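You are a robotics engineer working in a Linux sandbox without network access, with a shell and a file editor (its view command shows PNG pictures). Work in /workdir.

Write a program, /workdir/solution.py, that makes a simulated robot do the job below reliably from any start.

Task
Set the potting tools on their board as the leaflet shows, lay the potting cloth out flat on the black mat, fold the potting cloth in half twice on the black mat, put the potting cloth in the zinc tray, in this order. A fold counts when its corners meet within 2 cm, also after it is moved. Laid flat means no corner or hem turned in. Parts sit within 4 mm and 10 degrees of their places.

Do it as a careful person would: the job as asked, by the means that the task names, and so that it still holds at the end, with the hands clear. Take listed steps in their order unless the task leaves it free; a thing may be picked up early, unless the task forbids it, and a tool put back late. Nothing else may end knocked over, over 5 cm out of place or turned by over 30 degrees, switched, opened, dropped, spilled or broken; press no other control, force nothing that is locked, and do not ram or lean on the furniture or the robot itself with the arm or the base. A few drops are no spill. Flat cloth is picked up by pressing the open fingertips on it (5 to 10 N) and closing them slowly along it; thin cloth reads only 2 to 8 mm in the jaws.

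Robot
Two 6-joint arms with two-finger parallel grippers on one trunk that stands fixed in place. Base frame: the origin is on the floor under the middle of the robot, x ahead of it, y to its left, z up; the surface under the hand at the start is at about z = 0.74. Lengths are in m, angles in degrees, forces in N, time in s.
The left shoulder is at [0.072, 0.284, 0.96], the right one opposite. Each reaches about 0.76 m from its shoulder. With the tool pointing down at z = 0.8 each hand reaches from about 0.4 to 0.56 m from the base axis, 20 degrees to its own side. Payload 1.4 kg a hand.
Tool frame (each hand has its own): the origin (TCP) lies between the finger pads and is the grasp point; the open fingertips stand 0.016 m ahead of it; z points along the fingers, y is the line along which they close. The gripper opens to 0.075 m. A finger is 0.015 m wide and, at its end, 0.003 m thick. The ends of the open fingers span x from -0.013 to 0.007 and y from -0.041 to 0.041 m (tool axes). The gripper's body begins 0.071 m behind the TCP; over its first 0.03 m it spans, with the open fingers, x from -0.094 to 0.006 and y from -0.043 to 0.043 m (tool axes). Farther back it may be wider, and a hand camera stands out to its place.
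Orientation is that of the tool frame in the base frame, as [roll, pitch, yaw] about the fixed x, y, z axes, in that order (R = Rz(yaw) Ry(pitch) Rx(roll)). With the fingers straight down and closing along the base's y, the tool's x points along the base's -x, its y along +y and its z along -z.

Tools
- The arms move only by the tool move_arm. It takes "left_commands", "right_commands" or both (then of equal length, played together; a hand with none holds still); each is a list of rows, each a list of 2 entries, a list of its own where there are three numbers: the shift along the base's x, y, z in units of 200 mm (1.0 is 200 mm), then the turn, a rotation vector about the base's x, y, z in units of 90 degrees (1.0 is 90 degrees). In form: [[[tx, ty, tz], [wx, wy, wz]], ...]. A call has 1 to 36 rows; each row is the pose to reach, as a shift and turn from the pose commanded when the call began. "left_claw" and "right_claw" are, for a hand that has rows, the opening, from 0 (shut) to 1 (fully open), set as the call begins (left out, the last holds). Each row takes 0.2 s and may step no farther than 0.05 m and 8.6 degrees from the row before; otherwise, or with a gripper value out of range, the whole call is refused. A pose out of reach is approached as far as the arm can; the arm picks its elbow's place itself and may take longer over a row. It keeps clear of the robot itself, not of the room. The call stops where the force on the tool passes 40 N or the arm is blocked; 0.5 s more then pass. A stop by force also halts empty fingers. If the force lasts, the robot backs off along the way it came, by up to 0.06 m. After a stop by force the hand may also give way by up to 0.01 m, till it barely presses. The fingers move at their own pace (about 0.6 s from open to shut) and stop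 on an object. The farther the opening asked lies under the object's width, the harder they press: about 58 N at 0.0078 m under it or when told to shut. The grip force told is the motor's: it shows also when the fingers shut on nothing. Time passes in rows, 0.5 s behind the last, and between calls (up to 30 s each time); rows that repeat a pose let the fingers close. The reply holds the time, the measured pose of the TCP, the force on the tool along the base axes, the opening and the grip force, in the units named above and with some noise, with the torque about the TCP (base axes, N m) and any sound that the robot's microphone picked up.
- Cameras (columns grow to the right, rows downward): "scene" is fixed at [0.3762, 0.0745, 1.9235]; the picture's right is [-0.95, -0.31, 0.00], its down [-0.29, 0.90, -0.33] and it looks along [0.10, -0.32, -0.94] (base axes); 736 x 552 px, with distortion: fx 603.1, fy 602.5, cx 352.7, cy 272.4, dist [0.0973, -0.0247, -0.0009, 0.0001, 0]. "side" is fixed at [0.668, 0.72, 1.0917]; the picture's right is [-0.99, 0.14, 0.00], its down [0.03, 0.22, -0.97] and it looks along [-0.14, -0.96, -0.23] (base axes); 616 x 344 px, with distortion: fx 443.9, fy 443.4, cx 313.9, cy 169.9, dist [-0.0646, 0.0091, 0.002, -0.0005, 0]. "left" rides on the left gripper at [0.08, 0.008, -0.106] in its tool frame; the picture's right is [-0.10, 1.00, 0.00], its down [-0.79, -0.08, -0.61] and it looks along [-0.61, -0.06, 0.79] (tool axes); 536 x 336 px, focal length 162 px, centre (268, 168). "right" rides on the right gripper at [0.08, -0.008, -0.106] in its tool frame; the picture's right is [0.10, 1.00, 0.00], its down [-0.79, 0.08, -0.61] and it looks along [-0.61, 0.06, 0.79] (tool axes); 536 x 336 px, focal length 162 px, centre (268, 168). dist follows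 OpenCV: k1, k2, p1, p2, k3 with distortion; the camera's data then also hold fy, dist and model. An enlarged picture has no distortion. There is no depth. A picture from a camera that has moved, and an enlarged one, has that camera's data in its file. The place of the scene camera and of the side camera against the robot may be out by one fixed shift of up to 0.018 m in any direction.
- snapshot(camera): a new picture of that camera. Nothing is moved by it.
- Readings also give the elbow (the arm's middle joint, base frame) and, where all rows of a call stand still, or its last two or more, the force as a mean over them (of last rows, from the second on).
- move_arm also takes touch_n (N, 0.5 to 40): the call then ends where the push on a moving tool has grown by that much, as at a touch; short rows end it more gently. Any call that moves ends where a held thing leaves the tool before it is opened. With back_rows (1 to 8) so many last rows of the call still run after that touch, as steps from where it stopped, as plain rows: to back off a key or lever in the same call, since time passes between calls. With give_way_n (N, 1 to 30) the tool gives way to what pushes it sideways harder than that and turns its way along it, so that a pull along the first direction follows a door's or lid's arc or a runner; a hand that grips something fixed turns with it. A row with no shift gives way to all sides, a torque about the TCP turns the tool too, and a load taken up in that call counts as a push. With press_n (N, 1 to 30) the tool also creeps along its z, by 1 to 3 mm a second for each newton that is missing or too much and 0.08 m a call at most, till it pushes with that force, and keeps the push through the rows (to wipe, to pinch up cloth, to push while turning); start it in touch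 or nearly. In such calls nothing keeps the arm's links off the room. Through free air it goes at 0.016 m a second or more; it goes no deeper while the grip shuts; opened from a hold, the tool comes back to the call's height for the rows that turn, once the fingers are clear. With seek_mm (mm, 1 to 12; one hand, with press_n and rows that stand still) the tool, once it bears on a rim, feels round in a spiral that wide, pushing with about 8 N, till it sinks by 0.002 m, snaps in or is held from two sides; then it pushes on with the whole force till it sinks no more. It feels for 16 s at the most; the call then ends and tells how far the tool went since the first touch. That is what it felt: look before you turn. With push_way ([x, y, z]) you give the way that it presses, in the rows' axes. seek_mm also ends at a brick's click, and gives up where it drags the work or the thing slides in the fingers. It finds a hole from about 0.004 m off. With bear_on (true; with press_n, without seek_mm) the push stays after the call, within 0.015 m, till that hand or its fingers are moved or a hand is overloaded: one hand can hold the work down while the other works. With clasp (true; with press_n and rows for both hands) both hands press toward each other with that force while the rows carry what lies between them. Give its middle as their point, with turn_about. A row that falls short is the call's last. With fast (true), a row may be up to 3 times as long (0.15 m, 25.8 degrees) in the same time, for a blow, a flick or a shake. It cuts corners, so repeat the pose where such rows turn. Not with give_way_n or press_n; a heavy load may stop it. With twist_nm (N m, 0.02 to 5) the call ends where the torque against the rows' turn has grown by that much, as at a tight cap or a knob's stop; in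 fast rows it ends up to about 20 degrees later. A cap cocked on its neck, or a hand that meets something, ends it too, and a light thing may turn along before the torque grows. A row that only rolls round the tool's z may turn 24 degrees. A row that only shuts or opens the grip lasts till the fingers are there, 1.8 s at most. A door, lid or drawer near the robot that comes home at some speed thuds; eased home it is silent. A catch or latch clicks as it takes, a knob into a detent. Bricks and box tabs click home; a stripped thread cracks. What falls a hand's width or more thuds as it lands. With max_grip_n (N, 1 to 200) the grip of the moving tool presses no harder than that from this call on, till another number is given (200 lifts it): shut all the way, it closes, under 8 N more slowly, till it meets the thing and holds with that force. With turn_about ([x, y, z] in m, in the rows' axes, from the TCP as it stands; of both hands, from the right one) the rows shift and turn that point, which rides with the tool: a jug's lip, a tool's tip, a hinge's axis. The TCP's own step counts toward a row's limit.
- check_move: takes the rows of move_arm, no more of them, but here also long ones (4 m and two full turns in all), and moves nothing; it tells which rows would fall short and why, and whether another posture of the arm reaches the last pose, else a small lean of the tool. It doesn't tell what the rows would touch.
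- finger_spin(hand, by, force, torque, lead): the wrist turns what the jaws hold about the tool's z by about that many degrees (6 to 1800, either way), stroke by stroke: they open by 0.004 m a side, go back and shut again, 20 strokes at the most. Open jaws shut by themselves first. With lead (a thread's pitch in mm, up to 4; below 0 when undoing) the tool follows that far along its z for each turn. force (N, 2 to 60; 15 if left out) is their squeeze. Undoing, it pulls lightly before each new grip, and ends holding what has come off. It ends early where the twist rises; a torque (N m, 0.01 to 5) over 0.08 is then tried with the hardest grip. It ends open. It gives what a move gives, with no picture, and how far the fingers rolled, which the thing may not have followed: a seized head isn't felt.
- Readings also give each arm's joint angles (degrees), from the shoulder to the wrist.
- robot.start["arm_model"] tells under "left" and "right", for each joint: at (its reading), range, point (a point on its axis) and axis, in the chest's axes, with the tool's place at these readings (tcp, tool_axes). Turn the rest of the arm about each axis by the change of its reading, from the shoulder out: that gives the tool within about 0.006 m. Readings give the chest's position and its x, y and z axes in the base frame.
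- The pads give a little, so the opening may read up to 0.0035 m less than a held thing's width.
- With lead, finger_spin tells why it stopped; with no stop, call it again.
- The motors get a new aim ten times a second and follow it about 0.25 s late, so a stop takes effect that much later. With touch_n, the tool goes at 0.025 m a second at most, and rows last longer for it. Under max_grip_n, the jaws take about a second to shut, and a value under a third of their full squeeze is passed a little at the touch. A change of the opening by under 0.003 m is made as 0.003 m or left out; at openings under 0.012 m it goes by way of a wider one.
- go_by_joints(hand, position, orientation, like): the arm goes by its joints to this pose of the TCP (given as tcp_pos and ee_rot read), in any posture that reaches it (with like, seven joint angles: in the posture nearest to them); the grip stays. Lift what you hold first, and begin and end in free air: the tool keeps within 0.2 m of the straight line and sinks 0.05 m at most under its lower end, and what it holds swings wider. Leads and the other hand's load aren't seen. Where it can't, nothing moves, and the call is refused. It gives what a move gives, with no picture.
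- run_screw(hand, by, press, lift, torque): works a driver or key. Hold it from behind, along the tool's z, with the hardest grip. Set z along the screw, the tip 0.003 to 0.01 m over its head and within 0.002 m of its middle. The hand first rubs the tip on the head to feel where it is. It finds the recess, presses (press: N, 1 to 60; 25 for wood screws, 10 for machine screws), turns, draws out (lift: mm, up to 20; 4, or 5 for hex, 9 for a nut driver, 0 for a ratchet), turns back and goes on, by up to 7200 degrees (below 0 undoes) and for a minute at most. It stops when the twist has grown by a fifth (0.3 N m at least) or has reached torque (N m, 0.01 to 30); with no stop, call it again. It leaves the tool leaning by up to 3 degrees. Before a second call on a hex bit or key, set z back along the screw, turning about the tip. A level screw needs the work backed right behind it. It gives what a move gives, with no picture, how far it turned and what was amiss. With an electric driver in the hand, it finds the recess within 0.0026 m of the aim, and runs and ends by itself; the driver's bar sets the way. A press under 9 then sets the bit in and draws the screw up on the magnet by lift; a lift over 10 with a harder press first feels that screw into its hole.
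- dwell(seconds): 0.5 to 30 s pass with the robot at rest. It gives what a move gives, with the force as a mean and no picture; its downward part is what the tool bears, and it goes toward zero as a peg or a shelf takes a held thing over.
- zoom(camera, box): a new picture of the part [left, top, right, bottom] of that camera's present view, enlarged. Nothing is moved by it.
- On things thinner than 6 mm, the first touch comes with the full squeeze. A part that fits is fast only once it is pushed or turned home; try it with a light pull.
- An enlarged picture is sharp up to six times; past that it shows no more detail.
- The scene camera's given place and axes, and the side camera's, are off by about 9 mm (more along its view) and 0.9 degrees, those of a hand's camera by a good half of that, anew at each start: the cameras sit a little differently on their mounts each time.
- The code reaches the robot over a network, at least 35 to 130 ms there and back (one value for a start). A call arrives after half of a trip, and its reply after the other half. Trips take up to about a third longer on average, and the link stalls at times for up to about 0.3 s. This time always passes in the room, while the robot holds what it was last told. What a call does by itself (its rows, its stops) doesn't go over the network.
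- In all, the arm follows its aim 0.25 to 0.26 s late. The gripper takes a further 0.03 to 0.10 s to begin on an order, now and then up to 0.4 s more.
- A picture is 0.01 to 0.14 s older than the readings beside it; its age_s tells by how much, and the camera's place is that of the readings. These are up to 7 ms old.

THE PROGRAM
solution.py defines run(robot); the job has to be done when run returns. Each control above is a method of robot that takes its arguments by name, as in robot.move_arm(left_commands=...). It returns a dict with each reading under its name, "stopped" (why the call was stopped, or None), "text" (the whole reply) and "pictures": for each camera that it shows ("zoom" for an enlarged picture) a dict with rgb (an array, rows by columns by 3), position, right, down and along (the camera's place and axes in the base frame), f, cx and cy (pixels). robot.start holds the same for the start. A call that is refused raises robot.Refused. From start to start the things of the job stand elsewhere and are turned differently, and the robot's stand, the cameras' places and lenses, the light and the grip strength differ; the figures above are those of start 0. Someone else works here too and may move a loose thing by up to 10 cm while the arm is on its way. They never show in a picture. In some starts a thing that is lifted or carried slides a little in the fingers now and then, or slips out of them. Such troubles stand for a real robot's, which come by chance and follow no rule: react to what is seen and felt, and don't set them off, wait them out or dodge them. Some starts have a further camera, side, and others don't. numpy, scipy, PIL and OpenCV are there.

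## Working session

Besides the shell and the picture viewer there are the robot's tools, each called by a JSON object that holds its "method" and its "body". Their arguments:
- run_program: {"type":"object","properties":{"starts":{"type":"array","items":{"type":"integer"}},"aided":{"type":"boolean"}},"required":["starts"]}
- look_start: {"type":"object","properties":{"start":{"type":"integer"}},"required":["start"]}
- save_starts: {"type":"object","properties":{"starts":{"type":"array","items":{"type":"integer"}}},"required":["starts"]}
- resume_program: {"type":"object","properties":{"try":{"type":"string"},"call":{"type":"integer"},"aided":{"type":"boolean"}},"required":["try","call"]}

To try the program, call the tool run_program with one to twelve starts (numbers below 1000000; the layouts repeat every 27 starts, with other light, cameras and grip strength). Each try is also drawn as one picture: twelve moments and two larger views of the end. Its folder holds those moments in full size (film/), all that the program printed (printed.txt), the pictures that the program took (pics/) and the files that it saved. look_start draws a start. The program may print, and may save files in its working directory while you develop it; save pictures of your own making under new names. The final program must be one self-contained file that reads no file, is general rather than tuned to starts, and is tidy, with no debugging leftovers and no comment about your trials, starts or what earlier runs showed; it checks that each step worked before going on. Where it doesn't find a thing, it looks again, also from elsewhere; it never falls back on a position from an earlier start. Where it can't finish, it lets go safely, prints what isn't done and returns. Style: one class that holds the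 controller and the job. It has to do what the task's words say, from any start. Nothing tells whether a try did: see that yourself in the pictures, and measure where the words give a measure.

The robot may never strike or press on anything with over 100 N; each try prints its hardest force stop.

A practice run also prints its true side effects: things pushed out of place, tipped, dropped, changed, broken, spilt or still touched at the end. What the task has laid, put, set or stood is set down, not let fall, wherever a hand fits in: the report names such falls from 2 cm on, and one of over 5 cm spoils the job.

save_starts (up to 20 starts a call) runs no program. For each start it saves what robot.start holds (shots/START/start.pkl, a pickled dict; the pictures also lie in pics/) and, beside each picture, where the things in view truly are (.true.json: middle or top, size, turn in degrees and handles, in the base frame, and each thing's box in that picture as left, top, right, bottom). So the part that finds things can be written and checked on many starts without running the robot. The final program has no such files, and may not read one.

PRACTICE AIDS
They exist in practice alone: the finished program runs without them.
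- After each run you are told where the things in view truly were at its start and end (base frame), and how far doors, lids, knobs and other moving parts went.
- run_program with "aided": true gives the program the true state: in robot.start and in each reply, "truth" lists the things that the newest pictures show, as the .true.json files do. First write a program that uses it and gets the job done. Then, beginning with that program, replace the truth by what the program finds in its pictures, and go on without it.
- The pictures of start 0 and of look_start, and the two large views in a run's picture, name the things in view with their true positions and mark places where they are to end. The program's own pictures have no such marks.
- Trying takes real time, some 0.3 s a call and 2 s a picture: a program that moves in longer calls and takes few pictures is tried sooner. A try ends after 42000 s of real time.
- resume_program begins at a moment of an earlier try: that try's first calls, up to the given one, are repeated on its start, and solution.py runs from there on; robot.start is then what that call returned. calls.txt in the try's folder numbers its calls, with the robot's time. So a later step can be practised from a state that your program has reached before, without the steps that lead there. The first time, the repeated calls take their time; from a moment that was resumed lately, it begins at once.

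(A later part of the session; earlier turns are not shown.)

View /workdir/tmp/m.png

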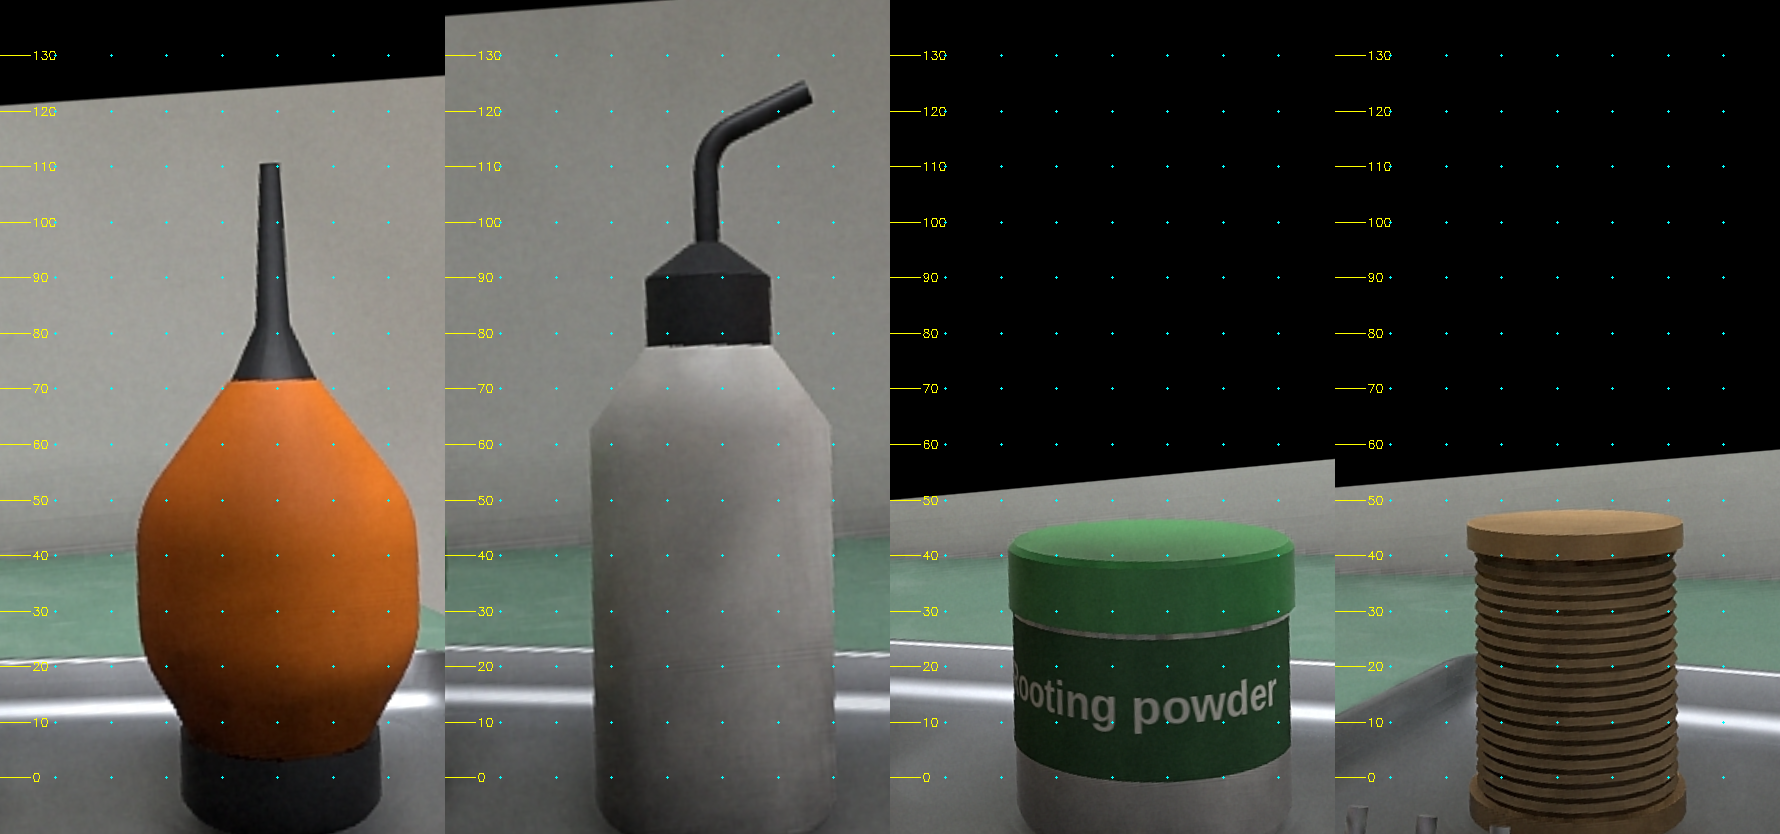

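```bash
cd /workdir; ls; wc -l src/*.py exp/*.py; cat src/a_geom.py
```

```text
dev.py
exp
fm.py
fm2.py
kin0.py
mk.sh
mock.py
pics
runs
shots
solution.py
src
start0
t1.py
t10.py
t11.py
t12.py
t13.py
t14.py
t15.py
t16.py
t17.py
t18.py
t19.py
t2.py
t3.py
t4.py
t5.py
t6.py
t7.py
t8.py
t9.py
tmp
tools_m.py
tr.py
   205 src/a_geom.py
   244 src/b_vision.py
    88 src/c_body.py
    87 src/d_space.py
   125 src/e_cloth_vision.py
   276 src/g_arms.py
   150 src/h_plan.py
   306 src/p_cloth.py
   103 src/q_fold.py
    35 exp/base.py
     8 exp/c0.py
     9 exp/c1.py
    16 exp/c2.py
    14 exp/c3.py
    26 exp/c4.py
    19 exp/c5.py
    11 exp/c6.py
    17 exp/c7.py
    26 exp/cal2.py
    16 exp/calib.py
    63 exp/clib.py
    21 exp/d1.py
    16 exp/d2.py
    21 exp/d3.py
    51 exp/devhead.py
     9 exp/e1.py
    14 exp/e2.py
    22 exp/e3.py
    11 exp/e4.py
     7 exp/e5.py
    15 exp/fric.py
    15 exp/g2.py
    33 exp/geo.py
    22 exp/k1.py
  2101 total
"""Potting kit: set the tools on their board, spread the cloth, fold it twice, put it in the tray."""
import itertools
import math
from types import SimpleNamespace as NS

import cv2
import numpy as np
from scipy import ndimage, optimize
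from scipy.spatial import cKDTree
from scipy.spatial.transform import Rotation

HANDS = ("left", "right")
SIDE = {"left": 1.0, "right": -1.0}
OTHER = {"left": "right", "right": "left"}
UP = np.array([0.0, 0.0, 1.0])


# ---------------------------------------------------------------- geometry

def unit(v):
    v = np.asarray(v, float)
    return v / (np.linalg.norm(v) + 1e-12)


def norm(v):
    return float(np.linalg.norm(v))


def wrap(a):
    return (a + math.pi) % (2 * math.pi) - math.pi


def heading(v):
    return math.atan2(v[1], v[0])


def direction(a):
    return np.array([math.cos(a), math.sin(a)])


def turn(vector):
    return cv2.Rodrigues(np.asarray(vector, float).reshape(3, 1))[0]


def turn_of(R):
    return Rotation.from_matrix(R[:3, :3]).as_rotvec()


def pose(R=None, p=None):
    T = np.eye(4)
    if R is not None:
        T[:3, :3] = R
    if p is not None:
        T[:3, 3] = p
    return T


def flat_pose(x, y, z, yaw):
    return pose(turn([0, 0, yaw]), [x, y, z])


def inverse(T):
    return pose(T[:3, :3].T, -T[:3, :3].T @ T[:3, 3])


def apply(T, points):
    return np.asarray(points, float) @ T[:3, :3].T + T[:3, 3]


def shifted(T, by):
    return pose(T[:3, :3], T[:3, 3] + np.asarray(by, float))


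def blend(A, B, s):
    R = turn(s * turn_of(B[:3, :3] @ A[:3, :3].T)) @ A[:3, :3]
    return pose(R, A[:3, 3] + s * (B[:3, 3] - A[:3, 3]))


def pose_change(A, B):
    """The shift and the turn, along the outer axes, that lead from one pose to another."""
    return np.array([B[:3, 3] - A[:3, 3], turn_of(B[:3, :3] @ A[:3, :3].T)])


def lift_to(xy, z):
    xy = np.asarray(xy, float)[..., :2]
    return np.concatenate([xy, np.broadcast_to(z, xy.shape[:-1])[..., None]], -1)


def hand_axes(yaw, lean=0.0, toward=None):
    """Tool axes with the fingers down and the gripper's back facing yaw, then leaning their tips toward a heading."""
    R = turn([0, 0, yaw]) @ np.diag([-1.0, 1.0, -1.0])
    toward = yaw if toward is None else toward
    return turn(lean * np.array([math.sin(toward), -math.cos(toward), 0.0])) @ R


# ---------------------------------------------------------------- arm kinematics

SHOULDER = {h: np.array([0.06, 0.3 * SIDE[h], 0.96]) for h in HANDS}
UPPER_ARM, FOREARM, FOREARM_SET = 0.264, math.hypot(0.245, 0.06), math.atan2(0.06, 0.245)
WRIST_LINK, WRIST_IN_TOOL = 0.074, np.array([-0.044, 0.0, -0.1663])
JOINT_LOW = np.radians([-148, -88, 2, -88, 2, -118])
JOINT_HIGH = np.radians([173, 118, 175, 88, 178, 118])


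def solve_arm(hand, T):
    """Joint angles for tool poses (... x 4 x 4), and the slack to the nearest limit (radians; below 0 is out of reach)."""
    s = SIDE[hand]
    x, y, z = T[..., :3, 0], T[..., :3, 1], T[..., :3, 2]
    w = T[..., :3, 3] + T[..., :3, :3] @ WRIST_IN_TOOL - SHOULDER[hand]
    swing = np.arctan2(w[..., 1], w[..., 0])
    c, n = np.cos(swing), np.sin(swing)
    z_out, z_side = c * z[..., 0] + n * z[..., 1], c * z[..., 1] - n * z[..., 0]
    pitch = np.arctan2(z_out, z[..., 2]) % (2 * np.pi)
    q5 = np.arccos(np.clip(-s * z_side, -1, 1))
    pivot = np.stack([c * np.cos(pitch), n * np.cos(pitch), -np.sin(pitch)], -1)
    q6 = s * np.arctan2((y * pivot).sum(-1), (x * pivot).sum(-1))
    out = np.hypot(w[..., 0], w[..., 1]) - 0.02 - WRIST_LINK * np.sin(pitch)
    high = w[..., 2] - WRIST_LINK * np.cos(pitch)
    bend_cos = (out ** 2 + high ** 2 - UPPER_ARM ** 2 - FOREARM ** 2) / (2 * UPPER_ARM * FOREARM)
    bend = np.arccos(np.clip(bend_cos, -1, 1))
    q2 = np.arctan2(out, high) - np.arctan2(FOREARM * np.sin(bend), UPPER_ARM + FOREARM * np.cos(bend))
    q3 = bend + FOREARM_SET
    q = np.stack([-s * swing, q2, q3, pitch - q2 - q3, q5, q6], -1)
    slack = np.minimum(q - JOINT_LOW, JOINT_HIGH - q).min(-1)
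    return q, np.minimum(slack, np.where(bend_cos < 1, bend - 0.2, 0.8 - bend_cos))


def arm_joints(hand, q):
    """Shoulder, elbow, forearm end and wrist of an arm at these joint angles (... x 4 x 3)."""
    swing = -SIDE[hand] * q[..., 0]
    angles = np.stack([q[..., 1], q[..., 1] + q[..., 2] - FOREARM_SET, q[..., 1] + q[..., 2] + q[..., 3]], -1)
    lengths = np.array([UPPER_ARM, FOREARM, WRIST_LINK])
    start = np.zeros_like(angles[..., :1])
    out = 0.02 + np.concatenate([start, np.cumsum(lengths * np.sin(angles), -1)], -1)
    high = np.concatenate([start, np.cumsum(lengths * np.cos(angles), -1)], -1)
    return SHOULDER[hand] + np.stack([out * np.cos(swing)[..., None], out * np.sin(swing)[..., None], high], -1)


def tool_pose(hand, q):
    s = SIDE[hand]
    R = (turn([0, 0, -s * q[0]]) @ turn([0, q[1] + q[2] + q[3], 0]) @ turn([-s * q[4], 0, 0]) @ turn([0, q[5], 0])
         @ turn([s * math.pi / 2, 0, 0]))
    return pose(R, arm_joints(hand, np.asarray(q))[3] - R @ WRIST_IN_TOOL)


def read_pose(reading, hand):
    R = Rotation.from_euler("xyz", reading[hand + "_ee_rot"], degrees=True).as_matrix()
    return pose(R, reading[hand + "_tcp_pos"])


# ---------------------------------------------------------------- cameras

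def camera_of(picture):
    axes = np.array([picture["right"], picture["down"], picture["along"]], float).T
    u, _, vt = np.linalg.svd(axes)
    dist = picture.get("dist")
    return NS(T=pose(u @ vt, picture["position"]), rgb=picture.get("rgb"),
              f=np.array([picture["f"], picture.get("fy", picture["f"])], float),
              c=np.array([picture["cx"], picture["cy"]], float) - 0.5,
              dist=np.zeros(5) if dist is None else np.array(dist, float))


def moved_camera(cam, T):
    return NS(**{**vars(cam), "T": T})


def distortion(cam, n):
    k1, k2, p1, p2, k3 = cam.dist[:5]
    x, y = n[..., 0], n[..., 1]
    r2 = np.minimum(x * x + y * y, 1.5)
    k = 1 + r2 * (k1 + r2 * (k2 + r2 * k3))
    return np.stack([x * k + 2 * p1 * x * y + p2 * (r2 + 2 * x * x), y * k + p1 * (r2 + 2 * y * y) + 2 * p2 * x * y], -1)


def project(cam, points):
    v = (np.asarray(points, float) - cam.T[:3, 3]) @ cam.T[:3, :3]
    n = v[..., :2] / np.maximum(v[..., 2:], 1e-4)
    if cam.dist.any():
        n = distortion(cam, n)
    return n * cam.f + cam.c


def rays(cam, pixels):
    seen = (np.asarray(pixels, float) - cam.c) / cam.f
    n = seen
    if cam.dist.any():
        for _ in range(8):
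            n = n + seen - distortion(cam, n)
    return lift_to(n, 1.0) @ cam.T[:3, :3].T


def on_plane(cam, pixels, z):
    d = rays(cam, pixels)
    return cam.T[:3, 3] + d * ((z - cam.T[2, 3]) / d[..., 2])[..., None]


def sample(image, pixels):
    px = np.clip(pixels, -1e4, 1e4).astype(np.float32)
    return cv2.remap(image, px[..., 0], px[..., 1], cv2.INTER_LINEAR, borderMode=cv2.BORDER_CONSTANT)


def in_view(cam, pixels, margin=1):
    h, w = cam.rgb.shape[:2]
    return ((pixels[..., 0] >= margin) & (pixels[..., 0] <= w - 1 - margin)
            & (pixels[..., 1] >= margin) & (pixels[..., 1] <= h - 1 - margin))
```

```bash
cd /workdir; cat src/b_vision.py src/c_body.py
```

```text
# ---------------------------------------------------------------- colours and outlines

TABLE_GREEN = np.array([105.0, 128.0, 110.0])
# Ranges of log(red / green), log(blue / green) and log(green), with the softness of the first two.
COLOURS = {
    "table": ((-0.32, -0.09), (-0.30, -0.04), (3.6, 9.0), 0.06),
    "mat": ((-0.05, 0.13), (-0.06, 0.16), (3.3, 4.72), 0.05),
    "zinc": ((-0.04, 0.12), (-0.08, 0.12), (4.55, 9.0), 0.05),
    "white": ((-0.07, 0.14), (-0.15, 0.10), (5.05, 9.0), 0.05),
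    "wood": ((0.17, 0.48), (-0.45, -0.09), (3.6, 5.15), 0.06),
    "red": ((0.65, 2.2), (-0.42, 0.20), (2.6, 5.1), 0.15),
    "orange": ((0.40, 1.3), (-2.2, -0.55), (3.0, 9.0), 0.15),
    "yellow": ((-0.10, 0.36), (-2.5, -0.62), (4.2, 9.0), 0.12),
    "green": ((-2.0, -0.48), (-1.6, -0.35), (3.4, 9.0), 0.15),
    "blue": ((-1.4, -0.25), (0.25, 1.1), (3.2, 9.0), 0.15),
    "purple": ((0.22, 0.9), (0.42, 1.4), (3.0, 9.0), 0.15),
    "tan": ((0.14, 0.42), (-0.70, -0.27), (3.9, 9.0), 0.06),
    "black": ((-0.15, 0.25), (-0.2, 0.2), (0.0, 4.15), 0.1),
    "cloth": ((0.03, 0.55), (-0.55, -0.10), (3.7, 9.0), 0.05),
}


def colour_gain(rgb):
    """Per-channel gain that brings the table's green to its usual value, or None where too little table shows."""
    f = cv2.blur(rgb.astype(np.float32), (3, 3))
    red, green, blue = f.transpose(2, 0, 1)
    table = (green > 1.1 * red) & (green > 1.03 * blue) & (green > 50) & (blue > 0.72 * green) & (red > 0.65 * green)
    return TABLE_GREEN / np.median(f[table], 0) if table.mean() > 0.01 else None


def develop(cam, gain):
    """Adds the balanced picture and its logarithmic colour coordinates to a camera."""
    raw = cv2.GaussianBlur(cam.rgb.astype(np.float32), (0, 0), 0.6)
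    burnt = np.clip((raw.max(2, keepdims=True) - 235) / 20, 0, 1) * (raw.min(2, keepdims=True) > 225)
    cam.image = (raw * (gain * (1 - burnt) + gain.mean() * burnt)).astype(np.float32)
    logs = np.log(cam.image + 8)
    cam.tones = np.dstack([logs[..., 0] - logs[..., 1], logs[..., 2] - logs[..., 1], logs[..., 1]])
    cam.maps = {}
    return cam


def likeness(cam, colour):
    """How much each pixel has this colour (0 to 1); several colours may be joined by '+'."""
    if colour not in cam.maps:
        if "+" in colour:
            cam.maps[colour] = np.max([likeness(cam, c) for c in colour.split("+")], 0)
        else:
            *ranges, soft = COLOURS[colour]
            inside = [np.minimum(cam.tones[..., i] - low, high - cam.tones[..., i]) / s
                      for i, ((low, high), s) in enumerate(zip(ranges, (soft, soft, 0.25)))]
            cam.maps[colour] = np.clip(np.min(inside, 0) + 0.5, 0, 1).astype(np.float32)
    return cam.maps[colour]


def box_outline(middle, half, step, corner=0.0015):
    """Points on a level rectangle's sides with their outward normals."""
    points, normals = [], []
    for axis, sign in itertools.product((0, 1), (1, -1)):
        reach = half[1 - axis] - corner
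        along = np.linspace(-reach, reach, max(2, int(2 * reach / step) + 1))
        p, n = np.zeros((len(along), 3)), np.zeros((len(along), 3))
        p[:, axis], p[:, 1 - axis], n[:, axis] = sign * half[axis], along, sign
        points.append(p + [middle[0], middle[1], 0])
        normals.append(n)
    return np.concatenate(points), np.concatenate(normals)


def box_grid(middle, half, step, z=0.0):
    xs, ys = (np.linspace(m - h, m + h, max(1, round(2 * h / step) + 1)) if h else [m] for m, h in zip(middle, half))
    return lift_to(np.array(list(itertools.product(xs, ys))), z)


def edge(points, normals, inside, outside=None, tangents=None):
    """A stretch of outline in a thing's own frame, with the colours on its two sides."""
    tangents = np.cross(UP, normals) if tangents is None else tangents
    return NS(points=points, normals=normals, tangents=tangents, inside=inside, outside=outside)


def trace(cam, T, edges, reach, hidden=None):
    """Looks for each outline point within reach pixels across the outline; gives model points, pixels and normals."""
    found, tried = [], 0
    offsets = np.arange(-reach - 3, reach + 3.01, 0.5)
    for e in edges:
        P = apply(T, e.points)
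        u = project(cam, P)
        usable = in_view(cam, u, 3) & ((P - cam.T[:3, 3]) @ cam.T[:3, 2] > 0.02)
        if hidden is not None:
            usable &= ~hidden(P, u)
        if not usable.any():
            continue
        P, u = P[usable], u[usable]
        tried += len(P)
        t = project(cam, P + 5e-4 * e.tangents[usable] @ T[:3, :3].T) - u
        m = np.stack([t[:, 1], -t[:, 0]], 1) / (np.linalg.norm(t, axis=1, keepdims=True) + 1e-9)
        m *= np.where(((project(cam, P + 5e-4 * e.normals[usable] @ T[:3, :3].T) - u) * m).sum(1) < 0, -1, 1)[:, None]
        line = u[:, None] + offsets[None, :, None] * m[:, None]

        def sides(colour):
            mean = ndimage.uniform_filter1d(sample(likeness(cam, colour), line), 4, axis=1)
            return mean[:, 2:-9], mean[:, 10:-1]

        before, after = sides(e.inside)
        score = before - after
        if e.outside:
            score = np.minimum(score, sides(e.outside)[1] * 1.3)
        score = score * in_view(cam, line[:, 6:-5]) * (1 - 0.25 * np.abs(offsets[6:-5]) / (reach + 3))
        profile = sample(cam.image, line)
        slope = np.linalg.norm(profile[:, 2:] - profile[:, :-2], axis=2)
        rows = np.arange(len(P))[:, None]
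        near = np.clip(score.argmax(1)[:, None] + 5 + np.arange(-4, 5), 1, slope.shape[1] - 2)
        peak = near[rows[:, 0], (slope[rows, near] * np.hanning(15)[3:-3]).argmax(1)]
        a, b, c = slope[rows, peak[:, None] + [-1, 0, 1]].T
        offset = offsets[peak + 1] + 0.5 * np.clip(0.5 * (a - c) / np.minimum(a - 2 * b + c, -1e-6), -1, 1)
        good = score.max(1) > 0.35
        found.append((e.points[usable][good], (u + offset[:, None] * m)[good], m[good]))
    if not found:
        return NS(points=np.zeros((0, 3)), pixels=np.zeros((0, 2)), normals=np.zeros((0, 2)), tried=0)
    points, pixels, normals = (np.concatenate(x) for x in zip(*found))
    return NS(points=points, pixels=pixels, normals=normals, tried=tried)


def fit_outlines(views, spread, reaches, start=None, tolerance=1.0):
    """Fits parameters with a normal prior of this spread; views(v) lists (camera, pose, edges, hidden) to be matched."""
    spread = np.asarray(spread, float)
    v = np.zeros(len(spread)) if start is None else np.asarray(start, float) / spread
    for reach in reaches:
        traces = [trace(cam, T, edges() if callable(edges) else edges, reach, hidden)
                  for cam, T, edges, hidden in views(v * spread)]
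        scale = max(reach / 4, 0.5 * tolerance)

        def misses(w):
            return np.concatenate([((project(cam, apply(T, t.points)) - t.pixels) * t.normals).sum(1)
                                   for (cam, T, _, _), t in zip(views(w * spread), traces)])

        for _ in range(4):
            miss = misses(v)
            J = np.stack([(misses(v + 1e-3 * d) - miss) / 1e-3 for d in np.eye(len(v))], 1)
            weight = 1 / (1 + (miss / scale) ** 2) / (3 * scale) ** 2
            information = (J.T * weight) @ J + np.eye(len(v))
            v = v - np.linalg.solve(information, (J.T * weight) @ miss + v)
    good = np.abs(misses(v)) < tolerance
    return NS(v=v * spread, good=int(good.sum()), share=good.sum() / max(1, sum(t.tried for t in traces)),
              covariance=np.linalg.inv(information) * np.outer(spread, spread))


def nudged(T, v):
    """A pose turned about its own origin by v[:3] and shifted by v[3:], both along the outer axes."""
    return pose(turn(v[:3]) @ T[:3, :3], T[:3, 3] + v[3:6])


def slid(T, v):
    return nudged(T, np.array([0, 0, v[2], v[0], v[1], 0]))


def pattern_scores(cam, pattern, poses):
    """How well a pattern of (points, colour, weight) shows at each of the poses (n x 4 x 4)."""
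    total = np.zeros(len(poses))
    for points, colour, weight in pattern:
        image = likeness(cam, colour)
        for i in range(0, len(poses), 8000):
            T = poses[i:i + 8000]
            P = points @ T[:, :3, :3].transpose(0, 2, 1) + T[:, None, :3, 3]
            total[i:i + 8000] += weight * sample(image, project(cam, P)).mean(1)
    return total


def level_poses(places, yaws, base=None):
    """Every place with every heading, as n x 4 x 4 poses; base turns the thing first."""
    R = Rotation.from_rotvec(np.outer(yaws, UP)).as_matrix()
    T = np.tile(np.eye(4), (len(places), len(yaws), 1, 1))
    T[..., :3, :3] = R if base is None else R @ base
    T[..., :3, 3] = np.asarray(places)[:, None]
    return T.reshape(-1, 4, 4)


def best_match(cam, pattern, poses, step, yaw_step, keep=6):
    """The pose where a pattern shows best, refined round the best candidates, and its score."""
    scores = pattern_scores(cam, pattern, poses)
    best = poses[np.argsort(-scores)[:keep]]
    for _ in range(3):
        step, yaw_step = step / 2, yaw_step / 2
        moves = [np.array(m) * [step, step, yaw_step] for m in itertools.product((0, -1, 1), repeat=3)]
        trials = np.array([[slid(T, m) for m in moves] for T in best])
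        scores = pattern_scores(cam, pattern, trials.reshape(-1, 4, 4)).reshape(len(best), -1)
        best = trials[np.arange(len(best)), scores.argmax(1)]
    return best[scores.max(1).argmax()], float(scores.max())


def places_of_colour(cam, colour, z, step, within=None):
    """Grid places on the level z, over the table's part of the room, where the colour shows."""
    middle, half = ((0.45, 0.0), (0.5, 1.05)) if within is None else within
    grid = box_grid(middle, half, step, z)
    return grid[sample(likeness(cam, colour), project(cam, grid)[None])[0] > 0.4]


# ---------------------------------------------------------------- mat, board, tray and leaflet

TABLE_Z, MAT_Z, TRAY_Z, BOARD_Z = 0.74, 0.742, 0.7445, 0.7608
MAT_HALF = np.array([0.225, 0.225])
TRAY_HALF, TRAY_RIM = np.array([0.16, 0.145]), 0.012
BOARD_HALF, BOARD_THICK = np.array([0.092, 0.175]), 0.02
TAGS = {"white": 0.01, "purple": -0.03, "blue": -0.07, "yellow": -0.11, "red": -0.15}
TAG_X, TAG_HALF = 0.0415, np.array([0.032, 0.008])

MAT_EDGES = [edge(*box_outline((0, 0), MAT_HALF, 0.008), "mat", "table")]
TAG_EDGES = [edge(*box_outline((TAG_X, y), TAG_HALF, 0.003), colour, "wood") for colour, y in TAGS.items()]
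MAT_PATTERN = [(box_outline((0, 0), MAT_HALF - 0.02, 0.03)[0], "mat", 1.0),
               (box_outline((0, 0), MAT_HALF - 0.02, 0.03)[0], "table", -2.0),
               (box_outline((0, 0), MAT_HALF + 0.02, 0.03)[0], "table", 1.5)]
BOARD_PATTERN = [(box_grid((TAG_X, y), (0.024, 0), 0.016), colour, 0.16) for colour, y in TAGS.items()] + [
    (box_outline((0, 0), BOARD_HALF - 0.008, 0.03)[0], "wood", 0.6),
    (box_outline((0, 0), BOARD_HALF + 0.014, 0.03)[0], "table+mat", 0.5)]
TRAY_PATTERN = [(box_outline((0, 0), TRAY_HALF - 0.012, 0.025)[0], "zinc", 1.0),
                (box_outline((0, 0), TRAY_HALF - 0.012, 0.025)[0], "table", -1.0),
                (box_outline((0, 0), TRAY_HALF + 0.012, 0.025)[0], "zinc", -0.5),
                (box_outline((0, 0), TRAY_HALF + 0.012, 0.025)[0], "table+mat", 1.0)]


def board_edges(cam, board):
    """The tags and the board's outline as this camera sees it: its foot on the near sides, its top on the far ones."""
    points, normals = box_outline((0, 0), BOARD_HALF, 0.006)
    near = ((apply(inverse(board), cam.T[:3, 3]) - points) * normals).sum(1) > 0
    return TAG_EDGES + [edge(points[~near], normals[~near], "wood", "table+mat")]


def find_mat(cam):
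    places = box_grid((0.45, 0.0), (0.24, 0.51), 0.03, MAT_Z)
    return best_match(cam, MAT_PATTERN, level_poses(places, np.radians(np.arange(0, 90, 7.5))), 0.03, 0.13)


def find_board(cam):
    """The board is sought with its middle tag on blue, or else its tags on any of their colours."""
    poses = [level_poses(places_of_colour(cam, colour, BOARD_Z, 0.01), np.radians(np.arange(0, 360, 6)))
             @ pose(p=[-TAG_X, -TAGS[colour], 0]) for colour in ("blue", "purple", "red")]
    poses = np.concatenate(poses)
    return best_match(cam, BOARD_PATTERN, poses, 0.012, 0.1, 12) if len(poses) else (None, 0.0)


def find_tray(cam):
    places = box_grid((0.45, 0.0), (0.39, 0.9), 0.02, TRAY_Z + 0.008)
    T, score = best_match(cam, TRAY_PATTERN, level_poses(places, np.radians(np.arange(0, 180, 9))), 0.02, 0.16, 12)
    return shifted(T, [0, 0, -0.008]), score


# ---------------------------------------------------------------- the robot's own shape and errors

PLATFORM = (np.array([0.04, 0.0, 0.83]), np.array([0.12, 0.43, 0.032]))
PARKED = np.radians([-100, -5, 105, 70, 90, 0])
ROW_UNITS, ROW_LIMITS = np.array([0.2, math.pi / 2]), np.array([0.0495, 0.148])
FULL_GAP, TIP = 0.075, 0.016
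FINGERTIP = np.array([0.0, 0.0, TIP])
# Sections of a finger: height along the tool's z, x of its back edge, and thickness.
FINGER = ((0.016, -0.005, 0.003), (0.008, -0.012, 0.005), (0.0, -0.018, 0.008), (-0.009, -0.028, 0.011),
          (-0.019, -0.042, 0.015), (-0.03, -0.066, 0.018), (-0.047, -0.096, 0.024))


def nominal_mount(hand):
    s = SIDE[hand]
    along, right = unit([-0.6085, -0.0595 * s, 0.7913]), unit([-0.0973 * s, 0.9953, 0.0])
    return pose(np.array([right, np.cross(along, right), along]).T, [0.0792, 0.008 * s - 0.0007, -0.106])


MOUNT = {h: nominal_mount(h) for h in HANDS}
HAND_LENS = {"f": np.array([162.0, 162.0]), "c": np.array([267.5, 167.5]), "dist": np.zeros(5)}
# Spreads of an arm's errors: joint zeros, backlash, sag of joints 2 to 5, its foot, and its camera's turn and shift.
ERROR_SPREAD = np.concatenate([np.radians([2.0] * 6), np.radians([0.1, 0.1, 0.1, 0.25, 0.25, 0.4]),
                               np.radians([2.0, 2.0, 5.0, 4.0]), [0.012, 0.012, 0.008], np.radians([0.6] * 3), [0.004] * 3])
FRICTION_BAND = np.radians([0.35, 1.3, 0.85, 0.55, 0.62, 0.58])


def joint_errors(errors, q, sense):
    """True less read joint angles; sense is the way each joint last moved."""
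    pitch = q[..., 1] + q[..., 2] + q[..., 3]
    hand = 0.14 * np.sin(pitch)
    fore = hand + FOREARM * np.sin(q[..., 1] + q[..., 2] - FOREARM_SET)
    zero = np.zeros_like(hand)
    levers = np.stack([zero, fore + UPPER_ARM * np.sin(q[..., 1]) - 0.35, fore - 0.25, hand, 0.07 * np.cos(q[..., 4]), zero], -1)
    return errors[:6] + errors[6:12] * sense + np.r_[0, errors[12:16], 0] * levers


def true_pose(hand, errors, q, sense):
    return shifted(tool_pose(hand, q + joint_errors(errors, q, sense)), errors[16:19])


def true_mount(hand, errors):
    return nudged(MOUNT[hand], errors[19:25])


def friction_load(q):
    """The shoulder's friction grows with the arm's reach; factors on FRICTION_BAND."""
    reach = UPPER_ARM * math.sin(q[1]) + 0.5 * FOREARM * math.sin(q[1] + q[2] - FOREARM_SET)
    return np.array([1, 0.3 + 2.5 * abs(reach), 1, 1, 1, 1])


def box_corners(middle, half):
    return np.asarray(middle) + np.array(list(itertools.product((-1, 1), repeat=3))) * half


def paint_hull(mask, cam, points):
    """Paints the convex hull of the points that lie in front of the camera."""
    points = points[(points - cam.T[:3, 3]) @ cam.T[:3, 2] > 0.008]
    if len(points) > 2:
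        pixels = np.clip(project(cam, points), -4000, 4000)
        cv2.fillConvexPoly(mask, cv2.convexHull(np.round(pixels).astype(np.int32)), 1)


def hand_blocks(gap):
    """Convex pieces that hold a gripper with this opening, as corner points in its tool frame."""
    fingers = [np.array([[x, s * (gap / 2 + y), z] for z, xs, thick in ((TIP, (-0.013, 0.007), 0.003), (-0.075, (-0.1, 0.007), 0.03))
                         for x in xs for y in (0, thick)]) for s in (1, -1)]
    return fingers + [box_corners([-0.044, 0, -0.087], [0.052, 0.06, 0.018]), box_corners([-0.044, 0, -0.14], [0.04, 0.04, 0.04])]


def cover(cam, mask):
    """Blanks every colour where the mask is set."""
    cam.covered = mask > 0
    cam.tones[cam.covered] = (5.0, 5.0, 0.0)
    cam.maps = {}
    return cam


STIFFNESS = np.array([80.0, 80.0, 80.0, 20.0, 10.0, 10.0])


def give(hand, q):
    """How far the motors' aims, and the commanded fingertips, must lead for each newton that those push straight down."""
    tips = np.array([apply(tool_pose(hand, q + d), FINGERTIP) for d in np.vstack([np.zeros(6), 1e-4 * np.eye(6)])])
    J = (tips[1:] - tips[0]) / 1e-4
    lead = -J @ UP / STIFFNESS
    return lead, J.T @ lead
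```

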